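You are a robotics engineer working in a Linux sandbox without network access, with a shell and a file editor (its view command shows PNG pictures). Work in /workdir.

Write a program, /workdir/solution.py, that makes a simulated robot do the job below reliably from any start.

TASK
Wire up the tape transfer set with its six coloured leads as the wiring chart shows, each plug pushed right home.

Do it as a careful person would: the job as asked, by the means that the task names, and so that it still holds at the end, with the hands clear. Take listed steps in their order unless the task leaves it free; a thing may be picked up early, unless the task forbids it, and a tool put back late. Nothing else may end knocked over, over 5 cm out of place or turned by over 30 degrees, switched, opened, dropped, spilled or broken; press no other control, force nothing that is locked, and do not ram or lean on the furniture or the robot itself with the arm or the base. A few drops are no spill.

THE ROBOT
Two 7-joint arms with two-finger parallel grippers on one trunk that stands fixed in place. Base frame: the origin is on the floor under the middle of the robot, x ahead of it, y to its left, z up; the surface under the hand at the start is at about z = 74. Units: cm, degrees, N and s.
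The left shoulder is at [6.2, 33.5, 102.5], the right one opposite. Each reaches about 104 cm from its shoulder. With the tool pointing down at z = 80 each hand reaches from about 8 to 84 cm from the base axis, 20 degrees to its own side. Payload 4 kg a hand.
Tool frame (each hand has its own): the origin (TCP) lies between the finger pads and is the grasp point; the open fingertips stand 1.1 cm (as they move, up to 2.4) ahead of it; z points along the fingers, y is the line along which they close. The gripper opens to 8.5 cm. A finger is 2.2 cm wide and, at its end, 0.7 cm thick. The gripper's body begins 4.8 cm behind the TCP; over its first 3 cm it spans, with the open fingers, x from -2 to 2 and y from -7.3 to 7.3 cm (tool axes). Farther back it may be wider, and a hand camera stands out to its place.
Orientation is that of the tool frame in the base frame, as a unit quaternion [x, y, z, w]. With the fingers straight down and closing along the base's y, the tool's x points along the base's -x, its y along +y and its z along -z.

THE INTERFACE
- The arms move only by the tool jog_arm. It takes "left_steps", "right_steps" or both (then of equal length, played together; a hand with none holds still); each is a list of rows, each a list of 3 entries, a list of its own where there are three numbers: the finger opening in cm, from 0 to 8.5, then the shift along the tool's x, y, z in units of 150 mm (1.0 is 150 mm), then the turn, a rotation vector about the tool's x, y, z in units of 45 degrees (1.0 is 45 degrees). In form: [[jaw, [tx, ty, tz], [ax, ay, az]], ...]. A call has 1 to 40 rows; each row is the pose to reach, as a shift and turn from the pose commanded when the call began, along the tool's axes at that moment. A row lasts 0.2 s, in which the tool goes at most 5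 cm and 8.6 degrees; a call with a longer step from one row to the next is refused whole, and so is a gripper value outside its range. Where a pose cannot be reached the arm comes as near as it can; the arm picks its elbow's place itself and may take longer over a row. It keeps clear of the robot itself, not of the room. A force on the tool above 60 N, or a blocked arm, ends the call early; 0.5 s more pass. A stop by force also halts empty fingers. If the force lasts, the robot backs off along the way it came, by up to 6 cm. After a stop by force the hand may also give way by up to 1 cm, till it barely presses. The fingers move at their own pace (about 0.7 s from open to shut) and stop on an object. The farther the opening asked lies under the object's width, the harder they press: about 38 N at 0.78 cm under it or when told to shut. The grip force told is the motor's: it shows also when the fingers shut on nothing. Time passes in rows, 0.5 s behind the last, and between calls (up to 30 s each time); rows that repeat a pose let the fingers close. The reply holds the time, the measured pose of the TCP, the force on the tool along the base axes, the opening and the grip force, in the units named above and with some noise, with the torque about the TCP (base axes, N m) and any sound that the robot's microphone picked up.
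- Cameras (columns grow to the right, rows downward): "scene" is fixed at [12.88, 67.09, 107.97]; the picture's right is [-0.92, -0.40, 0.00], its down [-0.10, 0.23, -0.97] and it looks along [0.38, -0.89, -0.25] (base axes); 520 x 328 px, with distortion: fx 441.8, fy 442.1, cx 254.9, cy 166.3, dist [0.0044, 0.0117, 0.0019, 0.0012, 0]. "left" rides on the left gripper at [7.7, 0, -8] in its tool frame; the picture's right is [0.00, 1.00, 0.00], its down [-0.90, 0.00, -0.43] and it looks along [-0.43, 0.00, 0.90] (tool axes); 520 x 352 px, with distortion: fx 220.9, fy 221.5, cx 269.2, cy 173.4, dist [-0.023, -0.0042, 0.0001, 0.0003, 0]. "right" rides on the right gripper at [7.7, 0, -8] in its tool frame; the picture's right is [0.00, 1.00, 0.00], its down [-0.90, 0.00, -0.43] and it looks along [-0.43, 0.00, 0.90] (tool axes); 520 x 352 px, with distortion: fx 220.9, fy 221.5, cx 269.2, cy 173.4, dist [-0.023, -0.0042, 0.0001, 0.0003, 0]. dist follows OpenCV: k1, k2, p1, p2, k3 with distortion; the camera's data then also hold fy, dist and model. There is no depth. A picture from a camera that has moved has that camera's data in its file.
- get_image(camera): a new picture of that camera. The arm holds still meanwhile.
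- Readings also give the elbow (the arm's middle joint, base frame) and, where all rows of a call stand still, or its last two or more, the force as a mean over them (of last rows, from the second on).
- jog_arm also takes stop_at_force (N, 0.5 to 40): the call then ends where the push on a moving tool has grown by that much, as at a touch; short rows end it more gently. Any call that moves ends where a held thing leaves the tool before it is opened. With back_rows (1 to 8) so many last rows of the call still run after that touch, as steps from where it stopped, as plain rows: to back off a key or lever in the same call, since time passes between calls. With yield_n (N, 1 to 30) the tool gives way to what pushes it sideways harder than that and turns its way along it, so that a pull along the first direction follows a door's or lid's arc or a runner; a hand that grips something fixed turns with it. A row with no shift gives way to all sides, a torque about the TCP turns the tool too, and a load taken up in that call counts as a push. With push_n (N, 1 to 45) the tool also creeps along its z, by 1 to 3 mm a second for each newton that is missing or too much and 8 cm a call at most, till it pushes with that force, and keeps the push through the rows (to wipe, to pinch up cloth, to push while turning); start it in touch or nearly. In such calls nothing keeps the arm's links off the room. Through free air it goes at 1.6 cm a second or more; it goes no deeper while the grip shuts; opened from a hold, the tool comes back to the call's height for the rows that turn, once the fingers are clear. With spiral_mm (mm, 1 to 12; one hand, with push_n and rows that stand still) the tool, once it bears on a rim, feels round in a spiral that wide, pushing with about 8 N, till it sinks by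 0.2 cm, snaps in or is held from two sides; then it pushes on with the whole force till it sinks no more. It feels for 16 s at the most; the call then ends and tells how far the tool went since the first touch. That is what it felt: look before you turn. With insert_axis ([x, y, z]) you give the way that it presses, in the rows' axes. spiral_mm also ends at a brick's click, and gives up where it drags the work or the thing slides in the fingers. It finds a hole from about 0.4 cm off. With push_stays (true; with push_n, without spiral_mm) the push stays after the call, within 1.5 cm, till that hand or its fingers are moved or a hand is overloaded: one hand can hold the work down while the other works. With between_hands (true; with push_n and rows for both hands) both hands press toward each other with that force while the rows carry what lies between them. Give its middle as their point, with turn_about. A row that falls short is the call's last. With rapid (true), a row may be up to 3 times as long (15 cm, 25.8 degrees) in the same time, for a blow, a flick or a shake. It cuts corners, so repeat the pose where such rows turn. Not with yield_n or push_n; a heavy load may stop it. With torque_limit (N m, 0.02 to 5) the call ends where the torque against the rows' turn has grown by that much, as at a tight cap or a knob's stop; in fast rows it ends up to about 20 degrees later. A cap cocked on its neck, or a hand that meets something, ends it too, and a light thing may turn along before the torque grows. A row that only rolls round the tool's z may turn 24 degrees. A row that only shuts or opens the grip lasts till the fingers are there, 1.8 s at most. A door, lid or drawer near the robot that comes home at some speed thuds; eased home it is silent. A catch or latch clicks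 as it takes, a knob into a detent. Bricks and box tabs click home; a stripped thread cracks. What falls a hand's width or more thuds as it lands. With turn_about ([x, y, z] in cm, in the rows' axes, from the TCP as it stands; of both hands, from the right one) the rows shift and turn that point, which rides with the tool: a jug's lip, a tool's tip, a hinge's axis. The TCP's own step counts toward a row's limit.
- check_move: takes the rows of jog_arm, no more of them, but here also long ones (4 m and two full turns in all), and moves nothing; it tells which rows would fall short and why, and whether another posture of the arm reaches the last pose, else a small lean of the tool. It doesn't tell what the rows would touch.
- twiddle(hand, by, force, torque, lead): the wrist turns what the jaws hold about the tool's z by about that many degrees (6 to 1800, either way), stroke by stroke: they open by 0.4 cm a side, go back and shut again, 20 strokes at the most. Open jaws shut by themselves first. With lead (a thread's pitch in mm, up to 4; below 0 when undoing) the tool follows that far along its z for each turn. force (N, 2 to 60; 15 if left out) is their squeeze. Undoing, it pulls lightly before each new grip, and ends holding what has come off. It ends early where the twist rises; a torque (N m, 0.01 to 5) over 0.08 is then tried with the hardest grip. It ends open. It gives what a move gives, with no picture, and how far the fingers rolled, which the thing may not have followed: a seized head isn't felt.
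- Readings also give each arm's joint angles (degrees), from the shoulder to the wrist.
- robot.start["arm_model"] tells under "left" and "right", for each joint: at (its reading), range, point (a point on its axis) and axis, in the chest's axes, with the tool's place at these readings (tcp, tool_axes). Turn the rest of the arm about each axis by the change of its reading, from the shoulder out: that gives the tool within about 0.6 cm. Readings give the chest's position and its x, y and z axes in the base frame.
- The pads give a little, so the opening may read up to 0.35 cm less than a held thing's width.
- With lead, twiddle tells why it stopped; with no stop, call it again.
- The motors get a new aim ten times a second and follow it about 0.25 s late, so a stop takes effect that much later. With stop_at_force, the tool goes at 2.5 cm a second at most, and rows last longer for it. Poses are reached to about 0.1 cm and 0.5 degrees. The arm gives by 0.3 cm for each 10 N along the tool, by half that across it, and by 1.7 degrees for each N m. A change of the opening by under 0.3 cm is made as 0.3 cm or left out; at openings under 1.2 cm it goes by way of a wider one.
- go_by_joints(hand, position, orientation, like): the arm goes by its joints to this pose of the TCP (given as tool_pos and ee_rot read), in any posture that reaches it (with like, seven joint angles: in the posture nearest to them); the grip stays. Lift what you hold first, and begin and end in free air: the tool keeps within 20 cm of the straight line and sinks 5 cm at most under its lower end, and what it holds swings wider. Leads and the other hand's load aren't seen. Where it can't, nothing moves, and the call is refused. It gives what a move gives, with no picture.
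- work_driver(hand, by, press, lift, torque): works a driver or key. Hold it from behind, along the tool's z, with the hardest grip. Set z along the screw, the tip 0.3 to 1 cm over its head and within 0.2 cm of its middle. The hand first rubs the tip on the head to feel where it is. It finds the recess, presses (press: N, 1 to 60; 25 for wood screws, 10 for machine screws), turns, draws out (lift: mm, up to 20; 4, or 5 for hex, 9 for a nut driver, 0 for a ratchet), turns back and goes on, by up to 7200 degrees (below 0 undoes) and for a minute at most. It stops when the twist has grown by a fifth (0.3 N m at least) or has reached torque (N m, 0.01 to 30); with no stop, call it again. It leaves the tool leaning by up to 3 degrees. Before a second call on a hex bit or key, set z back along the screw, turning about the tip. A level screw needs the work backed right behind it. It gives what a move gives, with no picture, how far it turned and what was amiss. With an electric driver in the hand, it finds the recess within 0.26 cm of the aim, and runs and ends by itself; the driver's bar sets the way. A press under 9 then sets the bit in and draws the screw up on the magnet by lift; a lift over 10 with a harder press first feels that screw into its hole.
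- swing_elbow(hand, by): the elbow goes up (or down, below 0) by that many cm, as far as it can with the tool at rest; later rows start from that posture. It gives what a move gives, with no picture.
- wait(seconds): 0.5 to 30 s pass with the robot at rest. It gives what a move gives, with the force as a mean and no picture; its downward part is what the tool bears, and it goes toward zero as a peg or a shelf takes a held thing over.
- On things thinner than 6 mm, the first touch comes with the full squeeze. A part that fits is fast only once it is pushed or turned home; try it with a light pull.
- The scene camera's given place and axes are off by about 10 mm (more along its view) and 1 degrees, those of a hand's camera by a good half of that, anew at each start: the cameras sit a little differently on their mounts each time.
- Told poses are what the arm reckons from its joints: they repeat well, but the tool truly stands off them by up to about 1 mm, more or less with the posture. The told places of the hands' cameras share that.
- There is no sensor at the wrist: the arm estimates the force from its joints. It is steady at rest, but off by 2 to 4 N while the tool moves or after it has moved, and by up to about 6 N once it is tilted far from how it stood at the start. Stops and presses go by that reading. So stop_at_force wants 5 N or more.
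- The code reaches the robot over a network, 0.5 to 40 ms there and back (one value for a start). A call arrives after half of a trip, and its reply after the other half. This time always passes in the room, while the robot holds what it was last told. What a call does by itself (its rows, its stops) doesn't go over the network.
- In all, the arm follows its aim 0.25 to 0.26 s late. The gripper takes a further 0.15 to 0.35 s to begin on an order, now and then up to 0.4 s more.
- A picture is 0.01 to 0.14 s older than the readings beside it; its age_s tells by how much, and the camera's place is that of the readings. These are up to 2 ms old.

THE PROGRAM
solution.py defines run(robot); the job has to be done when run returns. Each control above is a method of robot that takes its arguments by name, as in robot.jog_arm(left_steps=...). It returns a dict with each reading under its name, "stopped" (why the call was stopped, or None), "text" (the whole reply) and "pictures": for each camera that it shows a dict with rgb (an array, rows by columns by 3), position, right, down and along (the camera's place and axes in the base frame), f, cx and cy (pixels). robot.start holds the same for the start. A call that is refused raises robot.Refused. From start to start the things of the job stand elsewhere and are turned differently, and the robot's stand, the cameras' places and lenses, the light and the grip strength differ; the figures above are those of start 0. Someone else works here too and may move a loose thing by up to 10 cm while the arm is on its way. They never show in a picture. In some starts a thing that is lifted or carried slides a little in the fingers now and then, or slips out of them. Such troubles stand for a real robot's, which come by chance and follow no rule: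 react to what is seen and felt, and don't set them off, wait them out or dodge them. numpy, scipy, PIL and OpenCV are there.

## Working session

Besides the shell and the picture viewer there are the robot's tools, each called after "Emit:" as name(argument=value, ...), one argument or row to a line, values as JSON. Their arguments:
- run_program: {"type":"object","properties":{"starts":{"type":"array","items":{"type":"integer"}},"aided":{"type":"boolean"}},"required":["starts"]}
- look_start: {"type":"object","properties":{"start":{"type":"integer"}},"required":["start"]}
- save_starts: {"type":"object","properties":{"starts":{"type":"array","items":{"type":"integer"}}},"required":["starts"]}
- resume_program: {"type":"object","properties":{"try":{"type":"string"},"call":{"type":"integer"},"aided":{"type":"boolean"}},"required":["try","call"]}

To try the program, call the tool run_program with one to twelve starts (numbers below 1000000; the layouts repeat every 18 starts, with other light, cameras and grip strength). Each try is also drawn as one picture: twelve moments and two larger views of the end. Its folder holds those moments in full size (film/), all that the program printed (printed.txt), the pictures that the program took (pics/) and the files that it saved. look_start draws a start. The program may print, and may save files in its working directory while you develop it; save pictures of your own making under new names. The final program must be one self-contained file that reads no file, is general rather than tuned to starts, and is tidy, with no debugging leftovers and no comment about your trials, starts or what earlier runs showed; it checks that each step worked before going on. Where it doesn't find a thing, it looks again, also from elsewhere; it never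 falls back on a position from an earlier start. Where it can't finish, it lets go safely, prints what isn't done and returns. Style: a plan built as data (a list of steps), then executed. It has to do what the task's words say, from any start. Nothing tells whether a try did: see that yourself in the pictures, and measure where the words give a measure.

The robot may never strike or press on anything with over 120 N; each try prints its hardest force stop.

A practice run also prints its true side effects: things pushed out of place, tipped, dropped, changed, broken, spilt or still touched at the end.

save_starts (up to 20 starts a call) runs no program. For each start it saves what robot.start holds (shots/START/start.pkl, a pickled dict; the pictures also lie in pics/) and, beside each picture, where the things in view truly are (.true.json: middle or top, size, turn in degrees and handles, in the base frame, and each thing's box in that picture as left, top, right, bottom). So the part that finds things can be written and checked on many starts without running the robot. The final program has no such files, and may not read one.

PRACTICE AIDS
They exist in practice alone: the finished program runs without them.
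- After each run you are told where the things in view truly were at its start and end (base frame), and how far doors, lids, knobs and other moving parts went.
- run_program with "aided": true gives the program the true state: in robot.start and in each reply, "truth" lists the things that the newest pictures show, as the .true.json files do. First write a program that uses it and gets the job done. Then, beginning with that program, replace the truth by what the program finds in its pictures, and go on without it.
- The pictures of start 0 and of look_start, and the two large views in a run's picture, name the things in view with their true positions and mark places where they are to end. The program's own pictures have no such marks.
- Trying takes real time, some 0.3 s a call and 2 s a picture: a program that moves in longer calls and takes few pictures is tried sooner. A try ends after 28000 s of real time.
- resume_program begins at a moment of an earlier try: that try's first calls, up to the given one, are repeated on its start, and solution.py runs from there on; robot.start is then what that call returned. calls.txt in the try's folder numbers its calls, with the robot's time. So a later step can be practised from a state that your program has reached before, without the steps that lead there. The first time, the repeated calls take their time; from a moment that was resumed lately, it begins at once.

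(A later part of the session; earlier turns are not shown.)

```bash
cd /workdir && cat src/a_data.py src/c_leads.py
```

```text
"""Wires up the tape transfer set: six leads, twelve plugs, each pushed home until it snaps.

Lengths are in cm, angles in degrees, forces in N. A pose is [x, y, z, yaw, pitch, roll] of the
tool in the bench frame. That frame's origin lies on the floor under the player's VIDEO OUT
socket; x points into the front panels and y to the left along them.
"""
from collections import namedtuple
from copy import copy
from functools import lru_cache
from itertools import groupby

import cv2
import numpy as np
from scipy.ndimage import map_coordinates
from scipy.optimize import least_squares
from scipy.spatial.transform import Rotation

# ---------------------------------------------------------------- the equipment

TABLE = 74.0
SOCKET_HEIGHT = 4.0
TABLE_FRONT, TABLE_LEFT, TABLE_RIGHT = -33.0, 16.0, -84.0  # the part of the top that is used
LEAD_LENGTH, CORD_WIDTH = 44.0, 0.45

Shape = namedtuple("Shape", "length width height nose round")
PHONO = Shape(2.8, 1.2, 1.2, 0.9, True)
PLUGS = {
    "yellow": PHONO,
    "white": PHONO,
    "red": PHONO,
    "green": Shape(2.7, 1.0, 1.0, 1.4, True),
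    "grey": Shape(2.7, 2.0, 1.1, 0.9, False),
    "blue": Shape(2.7, 1.65, 0.8, 0.9, False),
}

Box = namedtuple("Box", "right left height")
BOXES = {
    "player": Box(-9.0, 13.5, 8.0),
    "converter": Box(-33.3, -10.8, 6.5),
    "monitor": Box(-50.7, -35.3, 18.0),
    "drive": Box(-58.7, -53.0, 12.0),
}

# Each socket's colour, and about where it sits along the row; the exact places are measured.
Socket = namedtuple("Socket", "colour y")
SOCKETS = {
    "player VIDEO IN": Socket("yellow", 11.8),
    "player L IN": Socket("white", 8.4),
    "player R IN": Socket("red", 5.0),
    "player VIDEO OUT": Socket("yellow", 0.0),
    "player L OUT": Socket("white", -3.4),
    "player R OUT": Socket("red", -6.8),
    "converter VIDEO IN": Socket("yellow", -12.6),
    "converter L IN": Socket("white", -16.0),
    "converter R IN": Socket("red", -19.4),
    "converter PICTURE": Socket("grey", -23.6),
    "converter SOUND": Socket("green", -27.6),
    "converter DATA": Socket("blue", -31.3),
    "monitor PICTURE": Socket("grey", -40.6),
    "monitor SOUND": Socket("green", -45.6),
    "drive DATA": Socket("blue", -56.0),
}

# The wiring chart: each lead's left and right socket.
CHART = {
    "yellow": ("player VIDEO OUT", "converter VIDEO IN"),
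    "white": ("player L OUT", "converter L IN"),
    "red": ("player R OUT", "converter R IN"),
    "grey": ("converter PICTURE", "monitor PICTURE"),
    "green": ("converter SOUND", "monitor SOUND"),
    "blue": ("converter DATA", "drive DATA"),
}

# ---------------------------------------------------------------- the robot

SIDE = {"left": 1, "right": -1}
FINGER_REACH = 2.4  # the nearly shut fingertips stand this far ahead of the TCP
FINGER_HALF_WIDTH = 1.1
WRIST_BACK = 31.0  # from the TCP back to the wrist
ARM_SPAN = (26.5, 71.0)  # usable distances between shoulder and wrist
SHOULDER = np.array([6.0, 33.0, 102.5])
CAMERA = (7.7, 0.0, -8.0)
FINGERTIPS = (0.0, 0.0, FINGER_REACH)

# The shut gripper's outline: distance from the fingertips, half depth, half width, and
# how much of the opening adds to that half width.
OUTLINE = np.array([[0.0, 1.1, 0.65, 0.5], [0.9, 1.1, 1.2, 0.5], [3.7, 1.2, 1.3, 0.5],
                    [5.1, 2.0, 3.1, 0.5], [8.8, 2.0, 6.0, 0.2], [10.2, 3.8, 6.0, 0.2],
                    [16.0, 4.7, 4.7, 0.0], [24.0, 4.7, 4.7, 0.0]])
# What stands out from it, by x, y and z of the tool: the camera, the module above that,
# and a block on the opposite side.
ATTACHMENTS = [((5.0, 10.5), (-2.5, 0.0, 2.5), (-6.5, -11.5)),
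               ((7.7,), (-4.6, 4.6), (-12.0, -15.0)),
               ((-5.35,), (-1.7, 1.7), (-6.7, -10.2))]


# ---------------------------------------------------------------- geometry

def direction(yaw):
    """The level unit vector, or vectors, at that heading."""
    return np.stack([np.cos(np.radians(yaw)), np.sin(np.radians(yaw))], -1)


def turned(vector, yaw):
    return vector[0] * direction(yaw) + vector[1] * direction(yaw + 90)


def near_angle(angle, near):
    """The same angle, within half a turn of the other one."""
    return near + (angle - near + 180) % 360 - 180


def tool_axes(yaw, pitch=0.0, roll=0.0):
    """The fingers point down, tipped ahead by pitch and leftward by roll; the camera is behind."""
    turn = Rotation.from_euler("ZXY", [yaw, roll, -pitch], degrees=True)
    return turn.as_matrix() @ np.diag([-1.0, 1.0, -1.0])


def tool_angles(axes):
    turn = Rotation.from_matrix(axes @ np.diag([-1.0, 1.0, -1.0]))
    yaw, roll, pitch = turn.as_euler("ZXY", degrees=True)
    return np.array([yaw, -pitch, roll])


def pose_of(point, yaw, pitch=0.0, roll=0.0, at=(0.0, 0.0, 0.0)):
    """The pose that brings the place `at` of the tool frame to the point."""
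    return np.r_[np.asarray(point) - tool_axes(yaw, pitch, roll) @ at, yaw, pitch, roll]


def shifted(pose, x=0.0, y=0.0, z=0.0):
    return pose + np.array([x, y, z, 0.0, 0.0, 0.0])


def grid(*axes):
    return np.stack(np.meshgrid(*axes, indexing="ij"), -1)


class Bench:
    """Where the row of sockets stands in the robot's base frame."""

    def __init__(self, x=0.0, y=0.0, yaw=0.0):
        self.place(x, y, yaw)
        self.socket_y = {name: socket.y for name, socket in SOCKETS.items()}

    def place(self, x, y, yaw):
        self.origin = np.array([x, y, 0.0])
        self.yaw = yaw
        self.axes = Rotation.from_euler("z", yaw, degrees=True).as_matrix()

    def to_base(self, points):
        return points @ self.axes.T + self.origin

    def from_base(self, points):
        return (points - self.origin) @ self.axes

    def socket(self, name):
        return np.array([0.0, self.socket_y[name], TABLE + SOCKET_HEIGHT])



# ---------------------------------------------------------------- leads on the table

Plug = namedtuple("Plug", "colour place yaw score")  # place: the middle of its body, (x, y)
HUES = {"blue": 0.0, "green": 90.0, "yellow": 141.0, "red": 223.0}
CELL = 0.1


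def along(place, yaw, offsets):
    """The points at (ahead, leftward) offsets from each of the places with their headings."""
    ahead, left = direction(yaw)[..., None, :], direction(yaw + 90)[..., None, :]
    return place[..., None, :] + offsets[..., :1] * ahead + offsets[..., 1:] * left


def patch(back, front, inner, outer):
    """Offsets that cover a strip on either side of a line."""
    across = np.linspace(inner, outer, 2 + int((outer - inner) / 0.15))
    return grid(np.linspace(back, front, 2 + int((front - back) / 0.25)),
                np.r_[across, -across]).reshape(-1, 2)


def disc(diameter):
    return cv2.getStructuringElement(cv2.MORPH_ELLIPSE, (int(diameter / CELL) | 1,) * 2)


def widened(mask, diameter):
    return cv2.dilate(np.uint8(mask), disc(diameter)) > 0


def lead_levels(rgb, seen):
    """For each lead, how far each cell of a flattened picture is covered by it, from 0 to 1."""
    rgb = cv2.GaussianBlur(rgb, (0, 0), 0.6) + 8
    unclipped = rgb.max(-1) < 255
    glare = np.clip((rgb - 245) / 16, 0, 1).mean(-1)  # what is burnt out is brighter than it reads
    rgb /= np.median((rgb / rgb.mean(-1, keepdims=True))[seen], 0)
    red, green, blue = np.moveaxis(np.log(rgb), -1, 0)
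    chroma = (blue - red) + 1j * (2 * green - red - blue)
    hue, strength = np.degrees(np.angle(chroma)), np.abs(chroma) * seen
    nearest = np.argmin([np.abs(near_angle(hue - own, 0)) for own in HUES.values()], 0)

    def relative(amount, least):
        amount = amount.astype(np.float32)
        return np.clip(2 * amount / np.maximum(cv2.dilate(amount, disc(0.9)), least) - 0.5, 0, 1)

    levels = {colour: relative(np.ptp(rgb, axis=-1) * (nearest == k) * (strength > 0.25), 1.0)
              * widened((nearest == k) & (strength > 0.5), 0.5)
              for k, colour in enumerate(HUES)}
    plain = seen & ~widened(strength > 0.45, 0.3) & ~widened(levels["blue"] > 0.5, 0.5)
    light = np.uint8(np.minimum(rgb.mean(-1) * (0.7 + 0.25 * glare), 255))
    around = cv2.medianBlur(cv2.morphologyEx(light, cv2.MORPH_CLOSE, disc(1.3)), 45) + 1.0
    beside = cv2.morphologyEx(light, cv2.MORPH_OPEN, disc(2.1)) + 1.0
    weight = np.float32(plain & unclipped)
    bluish = (cv2.GaussianBlur(chroma.real * weight, (0, 0), 1.0)
              / np.maximum(cv2.GaussianBlur(weight, (0, 0), 1.0), 0.3))
    levels["grey"] = relative(np.minimum(bluish, 0.16), 0.1) * plain
    lighter = np.log((light + 1.0) / np.maximum(1.05 * around, 1.17 * beside))
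    levels["white"] = relative(np.minimum(lighter, 0.3) * (bluish < 0.1), 0.2) * plain
    return {colour: level.astype(np.float32) for colour, level in levels.items()}


class TableMap:
    """A picture laid flat on the table. `levels` tell, from 0 to 1, where each lead shows."""

    CORNER = np.array([TABLE_FRONT - 3, TABLE_RIGHT - 2])

    def __init__(self, view, bench, height=0.5):
        self.eye, self.z = bench.from_base(view.camera()[0]), TABLE + height
        self.points = grid(np.arange(self.CORNER[0], 0.8, CELL),
                           np.arange(self.CORNER[1], TABLE_LEFT + 2, CELL), [self.z])[:, :, 0]
        in_base = bench.to_base(self.points)
        way = self.points - self.eye
        seen = view.shows(in_base) & (np.hypot(way[..., 0], way[..., 1]) < -1.3 * way[..., 2])
        seen &= self.points[..., 0] < 0.5 * way[..., 0] / way[..., 2]
        self.seen = seen.astype(np.float32)
        self.levels = lead_levels(view.colours(in_base), seen)
        coloured = np.max([self.levels[colour] for colour in HUES], 0)
        self.uncovered = self.seen * (1 - 0.8 * np.float32(widened(coloured > 0.5, 0.3)))

    def at(self, layer, points):
        """A layer's values at any array of places."""
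        cells = (points - self.CORNER) / CELL
        return map_coordinates(layer, np.moveaxis(cells, -1, 0), order=1)

    def likeness(self, colour, places, yaws):
        """How much the outline at each place and heading is that of a plug with its cord."""
        shape = PLUGS[colour]
        slant = (places - self.eye[:2]) / (self.eye[2] - self.z)
        ahead, aside = (np.abs((slant * direction(yaws + turn)).sum(-1)) for turn in (0, 90))
        long = shape.length / 2 + 0.4 * shape.height * ahead
        wide = (np.hypot(1, aside) * shape.width if shape.round else shape.width + aside * shape.height) / 2
        half = np.stack([long, wide], -1)[..., None, :]

        def mean(shares, extra=(0.0, 0.0)):
            shares = np.array(shares, float).reshape(-1, 2)
            points = along(places, yaws, shares * half + np.sign(shares) * extra)
            seen = np.maximum(self.at(self.uncovered if colour == "grey" else self.seen, points).mean(-1), 0.5)
            return self.at(self.levels[colour], points).mean(-1) / seen

        flanks, front = grid([-0.8, -0.4, 0, 0.4, 0.8], [-1, 1]), grid([1], [-0.5, 0, 0.5])
        sides = mean(flanks, (0, -0.2)) - mean(flanks, (0, 0.2))
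        end = mean(front, (-0.25, 0)) - mean(front, (0.25, 0))
        shoulders = mean([(-1, 1), (-1, -1)], (-0.25, -0.17)) - mean([(-1, 1), (-1, -1)], (0.35, 0))
        tail = mean([(-1.3, 0), (-1.7, 0), (-2.1, 0)]) - mean([(2.1, 0), (2.6, 0)])
        return np.maximum(sides, 0) * (0.1 + 0.35 * end + 0.2 * shoulders + 0.35 * tail)

    def plugs(self, colour):
        """What looks like a plug of that colour, the best first."""
        core = cv2.blur(self.levels[colour], (7, 7))[::2, ::2]
        places = self.points[::2, ::2, :2][core > 0.62]
        places = places[(places[:, 0] < -0.9) & (places[:, 0] > TABLE_FRONT)]
        if not len(places):
            return []
        yaws = np.arange(0, 360, 10.0)
        scores = np.array([self.likeness(colour, places, np.full(len(places), yaw)) for yaw in yaws])
        found = []
        while len(found) < 5 and scores.max() > 0.2:
            turn, index = np.unravel_index(scores.argmax(), scores.shape)
            found.append(self.refined(colour, places[index], yaws[turn]))
            scores[:, np.linalg.norm(places - places[index], axis=1) < 3.4] = 0
        return sorted(found, key=lambda plug: -plug.score)

    def refined(self, colour, place, yaw):
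        """The middle of the best fits around a first guess."""
        steps = np.linspace(-1, 1, 11)
        tries = np.r_[place, yaw] + grid(0.45 * steps, 0.45 * steps, 12 * steps).reshape(-1, 3)
        scores = self.likeness(colour, tries[:, :2], tries[:, 2])
        best = np.average(tries, 0, np.maximum(scores - 0.92 * scores.max(), 0) + 1e-9)
        return Plug(colour, best[:2], near_angle(best[2], 0), scores.max())

    def cord(self, plug, length=24.0, step=0.6):
        """Follows the cord from the plug's boot: its places, and its headings toward the plug."""
        start = plug.place - 2.3 * direction(plug.yaw)
        paths, totals = np.array([[np.r_[start, plug.yaw]]]), np.zeros(1)
        bends = np.arange(-16, 17, 4.0)
        for _ in range(int(length / step)):
            yaws = paths[:, -1, 2:] + bends
            places = paths[:, -1, None, :2] - step * direction(yaws)
            shown = self.at(self.levels[plug.colour], along(places, yaws, patch(0, 0, 0, 0.15))).mean(-1)
            gains = (totals[:, None] + shown - 0.35 * (bends / 16) ** 2).ravel()
            ends = np.dstack([places, yaws]).reshape(-1, 3)
            order = np.argsort(-gains)
            distinct = np.unique(np.round(ends[order] / [0.15, 0.15, 6]), axis=0, return_index=True)[1]
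            keep = order[np.sort(distinct)[:150]]
            paths = np.concatenate([paths[keep // len(bends)], ends[keep, None]], 1)
            totals = gains[keep]
        return paths[0, 1:, :2], paths[0, 1:, 2]

    def solid(self, colours, diameter=0.3):
        """Where those leads lie, without what is narrower than the diameter."""
        masks = (np.uint8(self.levels[colour] > 0.5) for colour in colours)
        return np.float32(np.max([cv2.morphologyEx(mask, cv2.MORPH_OPEN, disc(diameter)) for mask in masks], 0))

    def others(self, colour, diameter=0.3):
        """Where the leads of the other colours lie."""
        return self.solid(set(PLUGS) - {colour}, diameter) * (self.levels[colour] < 0.5)

    def cover(self, layer, places, yaws, *strip):
        """The share of a strip, from each place and heading, that the layer covers."""
        return self.at(layer, along(places, yaws, patch(*strip))).mean(-1)

    def stretches(self, colour):
        """Places all along a lead's cord, and the cord's heading at each."""
        level = self.levels[colour]
        places, yaws = self.points[::3, ::3, :2][level[::3, ::3] > 0.9], np.arange(0, 180, 10.0)
        places = places[places[:, 0] > TABLE_FRONT + 1]
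        covers = [self.cover(level, places, np.full(len(places), yaw), -2, 2, 0, 0.15) for yaw in yaws]
        return places, yaws[np.argmax(covers, 0)]

    def bare(self, colour, places, yaws):
        """At which places a lead's cord lies with nothing on it or beside it."""
        return ((self.cover(self.levels[colour], places, yaws, -1.0, 1.0, 0, 0.05) > 0.75)
                & (self.cover(self.solid([colour]), places, yaws, -1.0, 1.0, 0.7, 1.5) < 0.02)
                & (self.cover(self.others(colour), places, yaws, -1.5, 1.5, 0, 1.5) < 0.02))

    def crossed(self, plug, back=-1.1, front=0.9):
        """Whether another lead lies across the plug, between those distances from its middle."""
        half = PLUGS[plug.colour].width / 2
        share = self.cover(self.others(plug.colour), plug.place, plug.yaw, back, front, 0, half - 0.15)
        return share * (front - back) > 0.12

    def hindrance(self, plug):
        """What is in the way of fingers beside the plug: "nothing", a "cord", or "more"."""
        colour, shape = plug.colour, PLUGS[plug.colour]
        half = shape.width / 2

        def cover(layer, *strip):
            return self.cover(layer, plug.place, plug.yaw, *strip)

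        if (plug.score < 0.45 or self.crossed(plug)
                or cover(self.others(colour, 0.9), -1.5, 0.9, half + 0.3, half + 1.2) > 0.04):
            return "more"
        if (cover(self.solid(PLUGS), -1.5, 0.9, half + 0.5, half + 1.2) > 0.03
                or cover(self.others(colour), -2.0, 1.1, 0, half + 0.5) > 0.02
                or cover(self.solid(set(HUES) - {colour}), 1.1, 1.4 + shape.nose, 0, half) > 0.05):
            return "cord"
        return "nothing"

    def neighbours(self, plug):
        """The other leads on or beside a plug, the worst first, each with the way to its side."""
        offsets = patch(-2.0, 2.0, 0, PLUGS[plug.colour].width / 2 + 1.2)
        points = along(plug.place, plug.yaw, offsets)
        bared = self.at(self.levels[plug.colour], points) < 0.5
        covers = {colour: self.at(self.solid([colour]), points) * bared for colour in PLUGS}
        return [(colour, np.sign(cover @ offsets[:, 1]) * direction(plug.yaw + 90))
                for colour, cover in sorted(covers.items(), key=lambda item: -item[1].sum())
                if colour != plug.colour and cover.mean() > 0.02]

    def room(self, plug):
        """How far each cell is from any lead, the plug and the cord just behind it left out."""
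        own = np.uint8(self.solid([plug.colour]))
        for place in (plug.place, *self.cord(plug, 14.0)[0]):
            cv2.circle(own, np.int32((place - self.CORNER)[::-1] / CELL).tolist(), int(2.4 / CELL), 0, -1)
        return CELL * cv2.distanceTransform(np.uint8(own + self.others(plug.colour) == 0), cv2.DIST_L2, 5)
```

```bash
cd /workdir && cat src/d_arm.py src/e_survey.py
```

```text
# ---------------------------------------------------------------- moving

def between(poses, step, turn):
    """The poses along straight lines through the given ones, without the first."""
    path = []
    for start, end in zip(poses, poses[1:]):
        way = end - start
        count = max(1, int(np.ceil(max(np.linalg.norm(way[:3]) / step, np.linalg.norm(way[3:]) / turn))))
        path += [start + way * (k + 1) / count for k in range(count)]
    return path


@lru_cache(maxsize=None)
def gripper_hull(opening):
    """Points on the outside of the gripper, its camera and the wrist, in the tool frame."""
    points = [corner for part in ATTACHMENTS for corner in grid(*part).reshape(-1, 3)]
    for back in np.r_[OUTLINE[:, 0], 2.3, np.arange(4.2, 8.7, 0.45), 13.0, 20.0]:
        depth, width, share = (np.interp(back, OUTLINE[:, 0], column) for column in OUTLINE[:, 1:].T)
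        width += share * opening
        corner = 1.0 if back < 10 else 0.72
        rim = [(0, 1), (0, -1), (1, 0), (-1, 0)] + list(corner * grid([-1, 1], [-1, 1]).reshape(-1, 2))
        points += [(a * depth, b * width, FINGER_REACH - back) for a, b in rim]
    return np.array(points)


def hits(pose, opening, plugged=(), margin=0.3):
    """Whether the hand would touch one of the boxes, or a plug in one of the given sockets."""
    x, y, z = (gripper_hull(opening) @ tool_axes(*pose[3:]).T + pose[:3]).T
    blocks = [(0.0, box.right - 1, box.left + 1, TABLE + box.height) for box in BOXES.values()]
    blocks += [(-5.0, SOCKETS[name].y - 1.5, SOCKETS[name].y + 1.5, TABLE + SOCKET_HEIGHT + 0.6)
               for name in plugged]
    return any(((x > front - margin) & (y > right) & (y < left) & (z < top + margin)).any()
               for front, right, left, top in blocks)


class Arm:
    """One arm, commanded by poses of the bench frame."""

    def __init__(self, robot, bench, hand):
        self.robot, self.bench, self.hand, self.side = robot, bench, hand, SIDE[hand]
        self.shoulder = SHOULDER * [1, self.side, 1]
        self.reply = robot.start
        self.mount = np.zeros(6)
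        self.opening = min(self.width(), 8.5)
        self.aim = self.tool()
        self.heading = 0.0  # the last one ordered; those of poses count on from it, past half a turn
        self.parked = False

    def tool(self):
        """The measured place and axes of the tool in the base frame."""
        return (np.array(self.reply[self.hand + "_tool_pos"]),
                Rotation.from_quat(self.reply[self.hand + "_ee_rot"]).as_matrix())

    def width(self):
        return self.reply[self.hand + "_width"]

    def force(self):
        return np.array(self.reply[self.hand + "_force"]) @ self.bench.axes

    def heard(self, sound):
        return any(sound in line for line in self.reply["text"].splitlines() if "heard" in line)

    def wrap(self, yaw):
        """The heading within the range that this wrist turns through."""
        return near_angle(yaw, 115 * self.side)

    def in_bench(self, tool):
        yaw, pitch, roll = tool_angles(self.bench.axes.T @ tool[1])
        return np.r_[self.bench.from_base(tool[0]), near_angle(yaw, self.heading), pitch, roll]

    def in_base(self, pose):
        return self.bench.to_base(pose[:3]), self.bench.axes @ tool_axes(*pose[3:])

    def commanded(self):
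        return self.in_bench(self.aim)

    def measured(self):
        return self.in_bench(self.tool())

    def bearing(self, point):
        """The heading from the shoulder to a point."""
        way = np.asarray(point)[:2] - self.bench.from_base(self.shoulder)[:2]
        return np.degrees(np.arctan2(way[1], way[0]))

    def easy_yaw(self, point):
        """The heading nearest to straight ahead that leaves the wrist some room to turn."""
        return self.side * max(0.0, self.side * self.bearing(point) - 10)

    def reaches(self, pose):
        position, axes = self.in_base(pose)
        wrist = position - WRIST_BACK * axes[:, 2] - self.shoulder
        return (ARM_SPAN[0] < np.linalg.norm(wrist) < ARM_SPAN[1] and np.hypot(*wrist[:2]) > 12
                and self.side * (pose[3] - self.bearing(pose)) > -40)

    def eased(self, pose):
        """The pose, leaned just so far that the wrist is neither too near nor too far for the arm."""
        position, axes = self.in_base(pose)
        way = position - self.shoulder
        span = np.linalg.norm(way - WRIST_BACK * axes[:, 2])
        wanted = np.clip(span, ARM_SPAN[0] - 1, ARM_SPAN[1] + 1)
        if span == wanted:
            return pose
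        hinge = np.sign(wanted - span) * np.array([-way[1], way[0], 0.0]) / np.hypot(*way[:2])
        leans = Rotation.from_rotvec(np.outer(np.arange(0, 40, 0.25), hinge), degrees=True)
        spans = np.linalg.norm(way - WRIST_BACK * leans.apply(axes[:, 2]), axis=1)
        leaned = self.in_bench((position, leans[np.abs(spans - wanted).argmin()].as_matrix() @ axes))
        return np.r_[pose[:3], near_angle(leaned[3], pose[3]), leaned[4:]]

    def path(self, ways, step, turn):
        """The poses that lead from the first of the ways through the others, eased where need be."""
        return between([ways[0], *map(self.eased, between(ways, step, turn))], step + 0.01, turn + 0.01)

    def move(self, *poses, opening=None, step=4.0, turn=7.5, hold=1, **options):
        """Goes through the poses in straight lines. False if it was stopped or fell short."""
        if opening is not None:
            self.opening = opening
        path = self.path([self.commanded(), *(poses or [self.commanded()])], step, turn)
        path += path[-1:] * hold
        self.parked = False
        for first in range(0, len(path), 20):
            origin, axes = self.aim
            aims = [self.in_base(pose) for pose in path[first:first + 20]]
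            self.heading = path[first + len(aims) - 1][3]
            rows = [[self.opening, list((position - origin) @ axes / 15),
                     list(Rotation.from_matrix(axes.T @ frame).as_rotvec(degrees=True) / 45)]
                    for position, frame in aims]
            self.reply = self.robot.jog_arm(**{self.hand + "_steps": rows}, **options)
            self.aim = aims[-1]
            miss = self.measured() - self.commanded()
            if (self.reply["stopped"] or np.abs(miss[3:]).max() > 8
                    or np.linalg.norm(miss[:3]) > 0.6 + 0.1 * np.linalg.norm(self.force())):
                self.aim = self.tool()
                return False
        return True

    def settle(self, pose):
        """Trims the pose in free air until the readings agree with it."""
        for _ in range(3):
            miss = self.measured() - pose
            if np.abs(miss[:3]).max() < 0.055 and np.abs(miss[3:]).max() < 0.4:
                break
            self.aim = self.tool()
            self.move(pose, step=1.0, hold=1)

    def travel(self, pose, opening=None, plugged=()):
        """Goes to a pose, as high on the way as the boxes demand."""
        start = self.commanded()
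        widest = max(self.width(), opening or 0.0)
        for height in (83.0, 86.0, 90.0, 94.0, 99.0):
            ways = [np.r_[end[:2], max(end[2], height), end[3:]] for end in (start, pose)]
            path = self.path(ways, 2.0, 8.0)[:-1]
            if not any(hits(way, widest, plugged, 0.0) for way in path):
                break
        return self.move(*ways, pose, opening=opening)

    def park(self):
        """Takes the empty hand high up to its own side, in a posture with room in every joint."""
        if self.parked:
            return
        if self.commanded()[2] < 99:
            self.move(shifted(self.commanded(), z=100 - self.commanded()[2]))
        position, axes = np.array([38.0, 43.0 * self.side, 107.0]), tool_axes(35.0 * self.side)
        try:
            self.reply = self.robot.go_by_joints(
                hand=self.hand, position=list(position), like=[-17, 15, 0, 90, 0, 75, 160],
                orientation=list(Rotation.from_matrix(axes).as_quat()))
            self.aim, self.heading = self.tool(), 35.0 * self.side
        except self.robot.Refused:
            self.move(np.r_[self.bench.from_base(position), 35.0 * self.side, 0.0, 0.0])
        self.parked = True

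    def look(self):
        picture = self.robot.get_image(camera=self.hand)["pictures"][self.hand]
        return View(picture, self.hand, self.tool(), self.width(), self.mount)


# ---------------------------------------------------------------- finding the sockets

# Camera places as (x, y, z, yaw, pitch). Those for finding the row are in the base frame.
ROW_LOOKS = [{"left": (36, 10, 110, 0, 15), "right": (36, -15, 110, 0, 15)},
             {"left": (42, 22, 112, 0, 12), "right": (42, -28, 112, 0, 12)},
             {"left": (30, 0, 108, 0, 22), "right": (30, -5, 108, 0, 22)}]
FAR_LOOKS = {"left": [(-29, -6, 100, 20, -10), (-21, 0, 99, 10, 20), (-21, -28, 99, 15, 24)],
             "right": [(-27, -58, 101, -20, -14), (-21, -48, 99, -10, 20), (-21, -16, 99, -20, 24)]}
NEAR_LOOKS = {"left": [(-11, -3, 96, 0, 10), (-17, -14, 91, 0, 25), (-12, -26, 96, 0, 15)],
              "right": [(-15, -54, 96, -10, 20), (-17, -42, 92, 0, 25), (-11, -17, 96, 0, 10)]}


def camera_pose(x, y, z, yaw, pitch):
    return pose_of((x, y, z), yaw, pitch, at=CAMERA)


def views_from(arm, places):
    poses = [camera_pose(*place) for place in places]
    return [arm.look() for pose in poses if arm.reaches(pose) and arm.travel(pose, opening=0.0)]


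def calibrate(bench, arms, views):
    """Fits the sockets' places and the cameras' mounts. False if the pictures don't bear it out."""
    mounts = {hand: arm.mount for hand, arm in arms.items()}
    tips = [find_fingertip([view for view in views if view.hand == hand]) for hand in arms]
    for search in (2.5, 0.8, 0.4):
        sightings = [(view, find_sockets(view, bench, search)) for view in views]
        if None in tips or not any(pixels for _, pixels in sightings):
            return False
        miss = adjust(bench, mounts, sightings, tips)
    found = [{name for view, pixels in sightings if view.hand == hand for name in pixels} for hand in arms]
    return (miss < 0.5 and min(map(len, found)) >= 5 and len(set.union(*found)) >= 11
            and all(np.degrees(np.linalg.norm(mount[3:])) < 4 for mount in mounts.values()))


def survey(bench, arms, row_looks):
    """Finds the row of sockets from high up, then measures it from afar and from close by."""
    bench.place(0.0, 0.0, 0.0)
    rows, views = [], []
    for arm in arms.values():
        arm.mount[:] = 0
        rows += [find_row(view) for view in views_from(arm, [row_looks[arm.hand]])]
        arm.park()
    if not rows or max(rows)[0] < 2.0:
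        return False
    bench.place(*max(rows)[1:])
    for looks in (FAR_LOOKS, NEAR_LOOKS):
        for arm in arms.values():
            views += views_from(arm, looks[arm.hand])
            arm.park()
        if not calibrate(bench, arms, views):
            return False
    return True
```

```bash
cd /workdir && cat src/b_cal.py; cat ed.py; cat att.sh sum.sh; head -50 smoke.py
```

```text
# ---------------------------------------------------------------- pictures

class View:
    """A hand camera's picture. `mount` corrects its told place: a shift and a rotation vector."""

    def __init__(self, picture, hand, tool, opening, mount):
        self.picture, self.hand, self.opening, self.mount = picture, hand, opening, mount
        self.tool_position, self.tool_axes = tool
        self.rgb = np.asarray(picture["rgb"], np.float32)

    def camera(self):
        """The camera's place and axes in the base frame."""
        axes = np.array([self.picture[key] for key in ("right", "down", "along")]).T
        return (np.asarray(self.picture["position"]) + axes @ self.mount[:3],
                axes @ Rotation.from_rotvec(self.mount[3:]).as_matrix())

    def project(self, points):
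        """Pixels of points of the base frame."""
        centre, axes = self.camera()
        seen = (points - centre) @ axes
        depth = np.maximum(seen[..., 2], 0.4 * np.linalg.norm(seen, axis=-1))
        x, y = seen[..., 0] / depth, seen[..., 1] / depth
        k1, k2, p1, p2, k3 = self.picture["dist"]
        r2 = x * x + y * y
        radial = 1 + r2 * (k1 + r2 * (k2 + r2 * k3))
        x, y = (x * radial + 2 * p1 * x * y + p2 * (r2 + 2 * x * x),
                y * radial + p1 * (r2 + 2 * y * y) + 2 * p2 * x * y)
        return np.stack([self.picture["f"] * x + self.picture["cx"],
                         self.picture["fy"] * y + self.picture["cy"]], -1)

    def colours(self, points):
        """What the picture shows at a two-dimensional array of points."""
        pixels = self.project(points).astype(np.float32)
        colours = cv2.remap(self.rgb, pixels, None, cv2.INTER_CUBIC, None, cv2.BORDER_REPLICATE)
        return np.maximum(colours, 0)

    def shows(self, points):
        """Which points lie in the picture and are not behind the hand's own fingers."""
        pixels = self.project(points)
        inside = ((pixels > 2) & (pixels < np.array(self.rgb.shape[1::-1]) - 3)).all(-1)
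        eye = (self.camera()[0] - self.tool_position) @ self.tool_axes
        ray = (points - self.tool_position) @ self.tool_axes - eye
        hit = eye + ray * ((1.2 - eye[0]) / np.minimum(ray[..., :1], -1e-6))
        aside, ahead = np.abs(hit[..., 1]) - self.opening / 2, hit[..., 2]
        finger = ((ahead < FINGER_REACH + 0.3) & (aside < 1.5 + 1.3 * np.maximum(0, -0.3 - ahead))
                  & (aside > -0.3 - 0.45 * (FINGER_REACH - ahead)))
        return inside & ~finger & (ahead > -4.6)

    def on_tool(self, points):
        return points @ self.tool_axes.T + self.tool_position


def tint(rgb, colour):
    """How strongly the pixels show a lead's colour; for white and grey, how light they are."""
    red, green, blue = np.moveaxis(rgb, -1, 0)
    if colour == "yellow":
        return np.minimum(red, green) - blue - np.abs(red - 1.15 * green)
    if colour == "red":
        return red - np.maximum(green, blue) - np.abs(green - blue)
    if colour == "green":
        return green - np.maximum(red, blue)
    if colour == "blue":
        return blue - np.maximum(red, green)
    return rgb.min(-1)


def peak(scores):
    """The highest score of a map, and its place to a fraction of a cell."""
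    cell = np.unravel_index(scores.argmax(), scores.shape)
    place = np.array(cell, float)
    for axis, line in enumerate((scores[:, cell[1]], scores[cell[0]])):
        if 0 < cell[axis] < len(line) - 1:
            before, top, after = line[cell[axis] - 1:cell[axis] + 2]
            place[axis] += 0.5 * (before - after) / min(before - 2 * top + after, -1e-9)
    return scores[cell], place


def match(view, place, pattern, size, search, reading, step=0.05):
    """Slides a pattern of half that size over a plane; place(a, b) gives the plane's points.

    Returns the correlation for each shift up to `search`, cell by cell of `step`.
    """
    def cells(half):
        return np.arange(-round(half / step), round(half / step) + 1) * step

    a, b = np.moveaxis(grid(cells(size[0]), cells(size[1])), -1, 0)
    template = cv2.GaussianBlur(pattern(a, b).astype(np.float32), (0, 0), 0.08 / step)
    a, b = np.moveaxis(grid(cells(size[0] + search), cells(size[1] + search)), -1, 0)
    patch = reading(view.colours(place(a, b))).astype(np.float32)
    return cv2.matchTemplate(patch, template, cv2.TM_CCOEFF_NORMED)


def shift_of(scores, step=0.05):
    score, place = peak(scores)
    return score, (place - (np.array(scores.shape) - 1) / 2) * step


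# ---------------------------------------------------------------- sockets and camera mounts

def find_row(view):
    """The rough place of the socket row in a picture from above: (score, x, y, yaw)."""
    step = 0.25
    xs, ys = np.arange(35, 90, step), np.arange(-85, 60, step)
    points = grid(xs, ys, [TABLE + SOCKET_HEIGHT])[:, :, 0]
    rgb = cv2.GaussianBlur(view.colours(points), (0, 0), 0.7)
    rings = {}
    for colour in ("yellow", "red", "green", "blue", "white"):
        level = np.clip(tint(rgb, colour) / (rgb.mean(-1) + 25), 0, 0.6)
        if colour == "white":
            level = np.clip(np.log((rgb.min(-1) + 25) / (cv2.blur(rgb.min(-1), (9, 9)) + 25)), 0, 0.6)
        beside = np.maximum(np.roll(level, 7, 1), np.roll(level, -7, 1))
        rings[colour] = (level - beside) * view.shows(points)
    found = []
    for yaw in np.arange(-20, 20.1, 1.0):
        along = direction(yaw + 90) / step
        total = sum(np.roll(rings[colour], tuple(np.round(-y * along).astype(int)), (0, 1))
                    for colour, y in SOCKETS.values() if colour in rings)
        score, (i, j) = peak(total)
        found.append((score, xs[0] + i * step, ys[0] + j * step, yaw))
    return max(found)


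def socket_scores(view, bench, name, search):
    """Correlation with the socket's coloured surround, for shifts along y and z."""
    colour = SOCKETS[name].colour
    centre = bench.socket(name)

    def place(a, b):
        return bench.to_base(centre + np.stack([0 * a, a, b], -1))

    def ring(a, b):
        return (np.hypot(a, b) < 0.78) & (np.hypot(a, b) > 0.22)

    def frame(a, b):
        half = PLUGS[colour].width / 4 + 0.65
        return (abs(a) < half) & (abs(b) < 0.68) & ~((abs(a) < half - 0.4) & (abs(b) < 0.28))

    pattern, size = (ring, (1.15, 1.0)) if PLUGS[colour].round else (frame, (1.5, 0.95))
    return match(view, place, pattern, size, search, lambda rgb: tint(rgb, colour))


def find_sockets(view, bench, search):
    """The pixels of the sockets in a picture, by name."""
    eye = bench.from_base(view.camera()[0])
    corners = np.array([[0, a, b] for a in (-1.2, 1.2) for b in (-0.9, 0.9)])
    scores = {name: socket_scores(view, bench, name, search) for name in SOCKETS
              if view.shows(bench.to_base(bench.socket(name) + corners)).all()
              and abs(bench.socket_y[name] - eye[1]) < 1.4 * abs(eye[0])}
    if not scores:
        return {}
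    common = shift_of(sum(np.maximum(score, 0) ** 2 for score in scores.values()))[1]
    pixels = {}
    for name, score in scores.items():
        best, shift = shift_of(score)
        if best > 0.7 and np.abs(shift - common).max() < 0.3 + 0.3 * search:
            pixels[name] = view.project(bench.to_base(bench.socket(name) + np.r_[0, shift]))
    return pixels


TIP_EDGE = np.array([FINGER_HALF_WIDTH, 0.0, 2.32])  # the shut fingertips' edge next to the camera


def find_fingertip(views):
    """The shut fingers' tip in one camera's pictures, as (view, pixel), or None.

    The lightest value of each pixel is taken, so that the fingers alone stay dark.
    """
    def place(a, b):
        return view.on_tool(TIP_EDGE + np.stack([0 * a, a, b - 0.6], -1))

    def outline(a, b):
        pads, fingers = (abs(a) < 0.55) & (b < 0.6), (abs(a) < 1.12) & (b < -0.25)
        return np.where(pads, 0.3 * (abs(a) > 0.06), 1.0 - fingers)

    if not views:
        return None
    view = copy(views[0])
    view.rgb = np.max([other.rgb for other in views], 0)
    best, shift = shift_of(match(view, place, outline, (1.5, 1.2), 3.0, lambda rgb: rgb.mean(-1)))
    return (view, view.project(view.on_tool(TIP_EDGE + np.r_[0, shift]))) if best > 0.7 else None


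def adjust(bench, mounts, sightings, tips):
    """Fits the bench's place, the sockets' places and both camera mounts to what was seen.

    sightings: (view, {socket: pixel}); tips: (view, pixel). Returns the typical miss in pixels.
    """
    nominal = np.array([socket.y for socket in SOCKETS.values()])
    rough = np.r_[bench.origin[:2], bench.yaw]
    spread = np.r_[5, 5, 5, np.tile([0.6] * 3 + [0.012] * 3, 2), np.full(len(SOCKETS), 0.06)]

    def misses(change):
        bench.place(*(rough + change[:3]))
        mounts["left"][:], mounts["right"][:] = change[3:9], change[9:15]
        bench.socket_y = dict(zip(SOCKETS, nominal + change[15:]))
        out = [view.project(bench.to_base(np.array([bench.socket(name) for name in pixels])))
               - np.array(list(pixels.values())) for view, pixels in sightings if pixels]
        out += [[2, 0.5] * (view.project(view.on_tool(TIP_EDGE)) - pixel) for view, pixel in tips]
        return np.concatenate([miss.ravel() for miss in out])

    start = np.r_[0, 0, 0, mounts["left"], mounts["right"], np.zeros(len(SOCKETS))]
    fit = least_squares(lambda change: np.r_[misses(change) / 0.3, change / spread], start,
                        x_scale=spread, loss="soft_l1", f_scale=2.0)
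    return np.median(np.abs(misses(fit.x)))

def sub(f,a,b):
    f='src/'+f if not f.startswith('dev') else f
    s=open(f).read(); assert s.count(a)==1,(f,a[:60],s.count(a)); open(f,'w').write(s.replace(a,b))
def cut(f,a,z,b):
    "replace from the start of a up to (not including) z"
    f='src/'+f if not f.startswith('dev') else f
    s=open(f).read(); assert s.count(a)==1,(f,a[:60],s.count(a)); i=s.index(a); j=s.index(z,i+1) if z else len(s); open(f,'w').write(s[:i]+b+s[j:])
#!/bin/bash
# att.sh RUN 'regex' : one line for each attempt
awk -v p="$2" '/^STEP/{on=($0~p); if(on) printf "\n%s %s %s t%d: ", $3,$4,$5,$7} on && /^ < locate/{printf "[%s] ", $NF} on && /^ < (slide|shift|rake|tug|insert|part)|   take|   push_home|   hover.*None$/{printf "%s=%s ", ($1=="<"?$2:$1), $NF} on && /FAIL/{printf "FAIL(%s) ",$2} on && /hindrance/{if(!h[$0]++) printf "%s ", $NF}' runs/$1/out.txt; echo
#!/bin/bash
# sum.sh RUN 'regex' [width] : the log of the steps whose header matches
awk -v p="$2" '/^STEP/{on=($0~p)} on' runs/$1/out.txt | grep -v "^    [lr] \(travel\|settle\|pinch\|let_go\|park\|take\|push_home\)  \|parked\|^$\|>> locate\|>> shift\|>> rake\|>> plug_with\|>> insert\|LOOK.*held\|plugging_grip.*None" | sed 's/  */ /g; s/\[ /[/g; s/; the commanded pose is now the measured one//' | awk '/LOOK/{printf "L%s ",$2; next} {print}' | cut -c1-${3:-170}
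from tplan import *
v=views('runs/017_start34/snap_087*')[0]; w=views('runs/017_start34/snap_086*')[0]
j=job_at(*v.bench.origin[:2],v.bench.yaw); j.bench.socket_y=v.bench.socket_y
def mv(self,*poses,opening=None,**k):
    if poses: self.aim=self.in_base(poses[-1]); self.heading=poses[-1][3]
    self.reply=dict(self.reply); self.reply[self.hand+'_tool_pos']=self.aim[0]; self.reply[self.hand+'_ee_rot']=Rotation.from_matrix(self.aim[1]).as_quat(); self.reply['text']='heard: snap'
    if opening is not None: self.reply[self.hand+'_width']=max(opening,W[0])
    return True
Arm.move=mv; Arm.park=lambda s:None; Arm.look=lambda s:v
for c in CHART:
    for e in SIDE: j.expected[c,e]=np.array([-14.,-28 if e=='left' else -70])
close,wide=TableMap(v,j.bench),TableMap(w,j.bench); s=Sight(close.plugs('grey')[0],'left',wide,close); print(s.plug,ways_to_move(s,1))
for way,wd in (('insert',2),('flatten and insert',2),('carry',2),('draw',.4),('rake',0),('tug',.4),('slide',0)):
    W=[wd]; j.plugged.clear(); t=time.time(); j.handle(s,{way:0},(-12,-28),1); print(way,j.tried['grey','left'][1],j.plugged,round(time.time()-t,1))
for a in range(3): print(j.plug_in(a,'blue','left'),j.tried.get(('blue','left')),j.draw_out(a,'grey'))
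```

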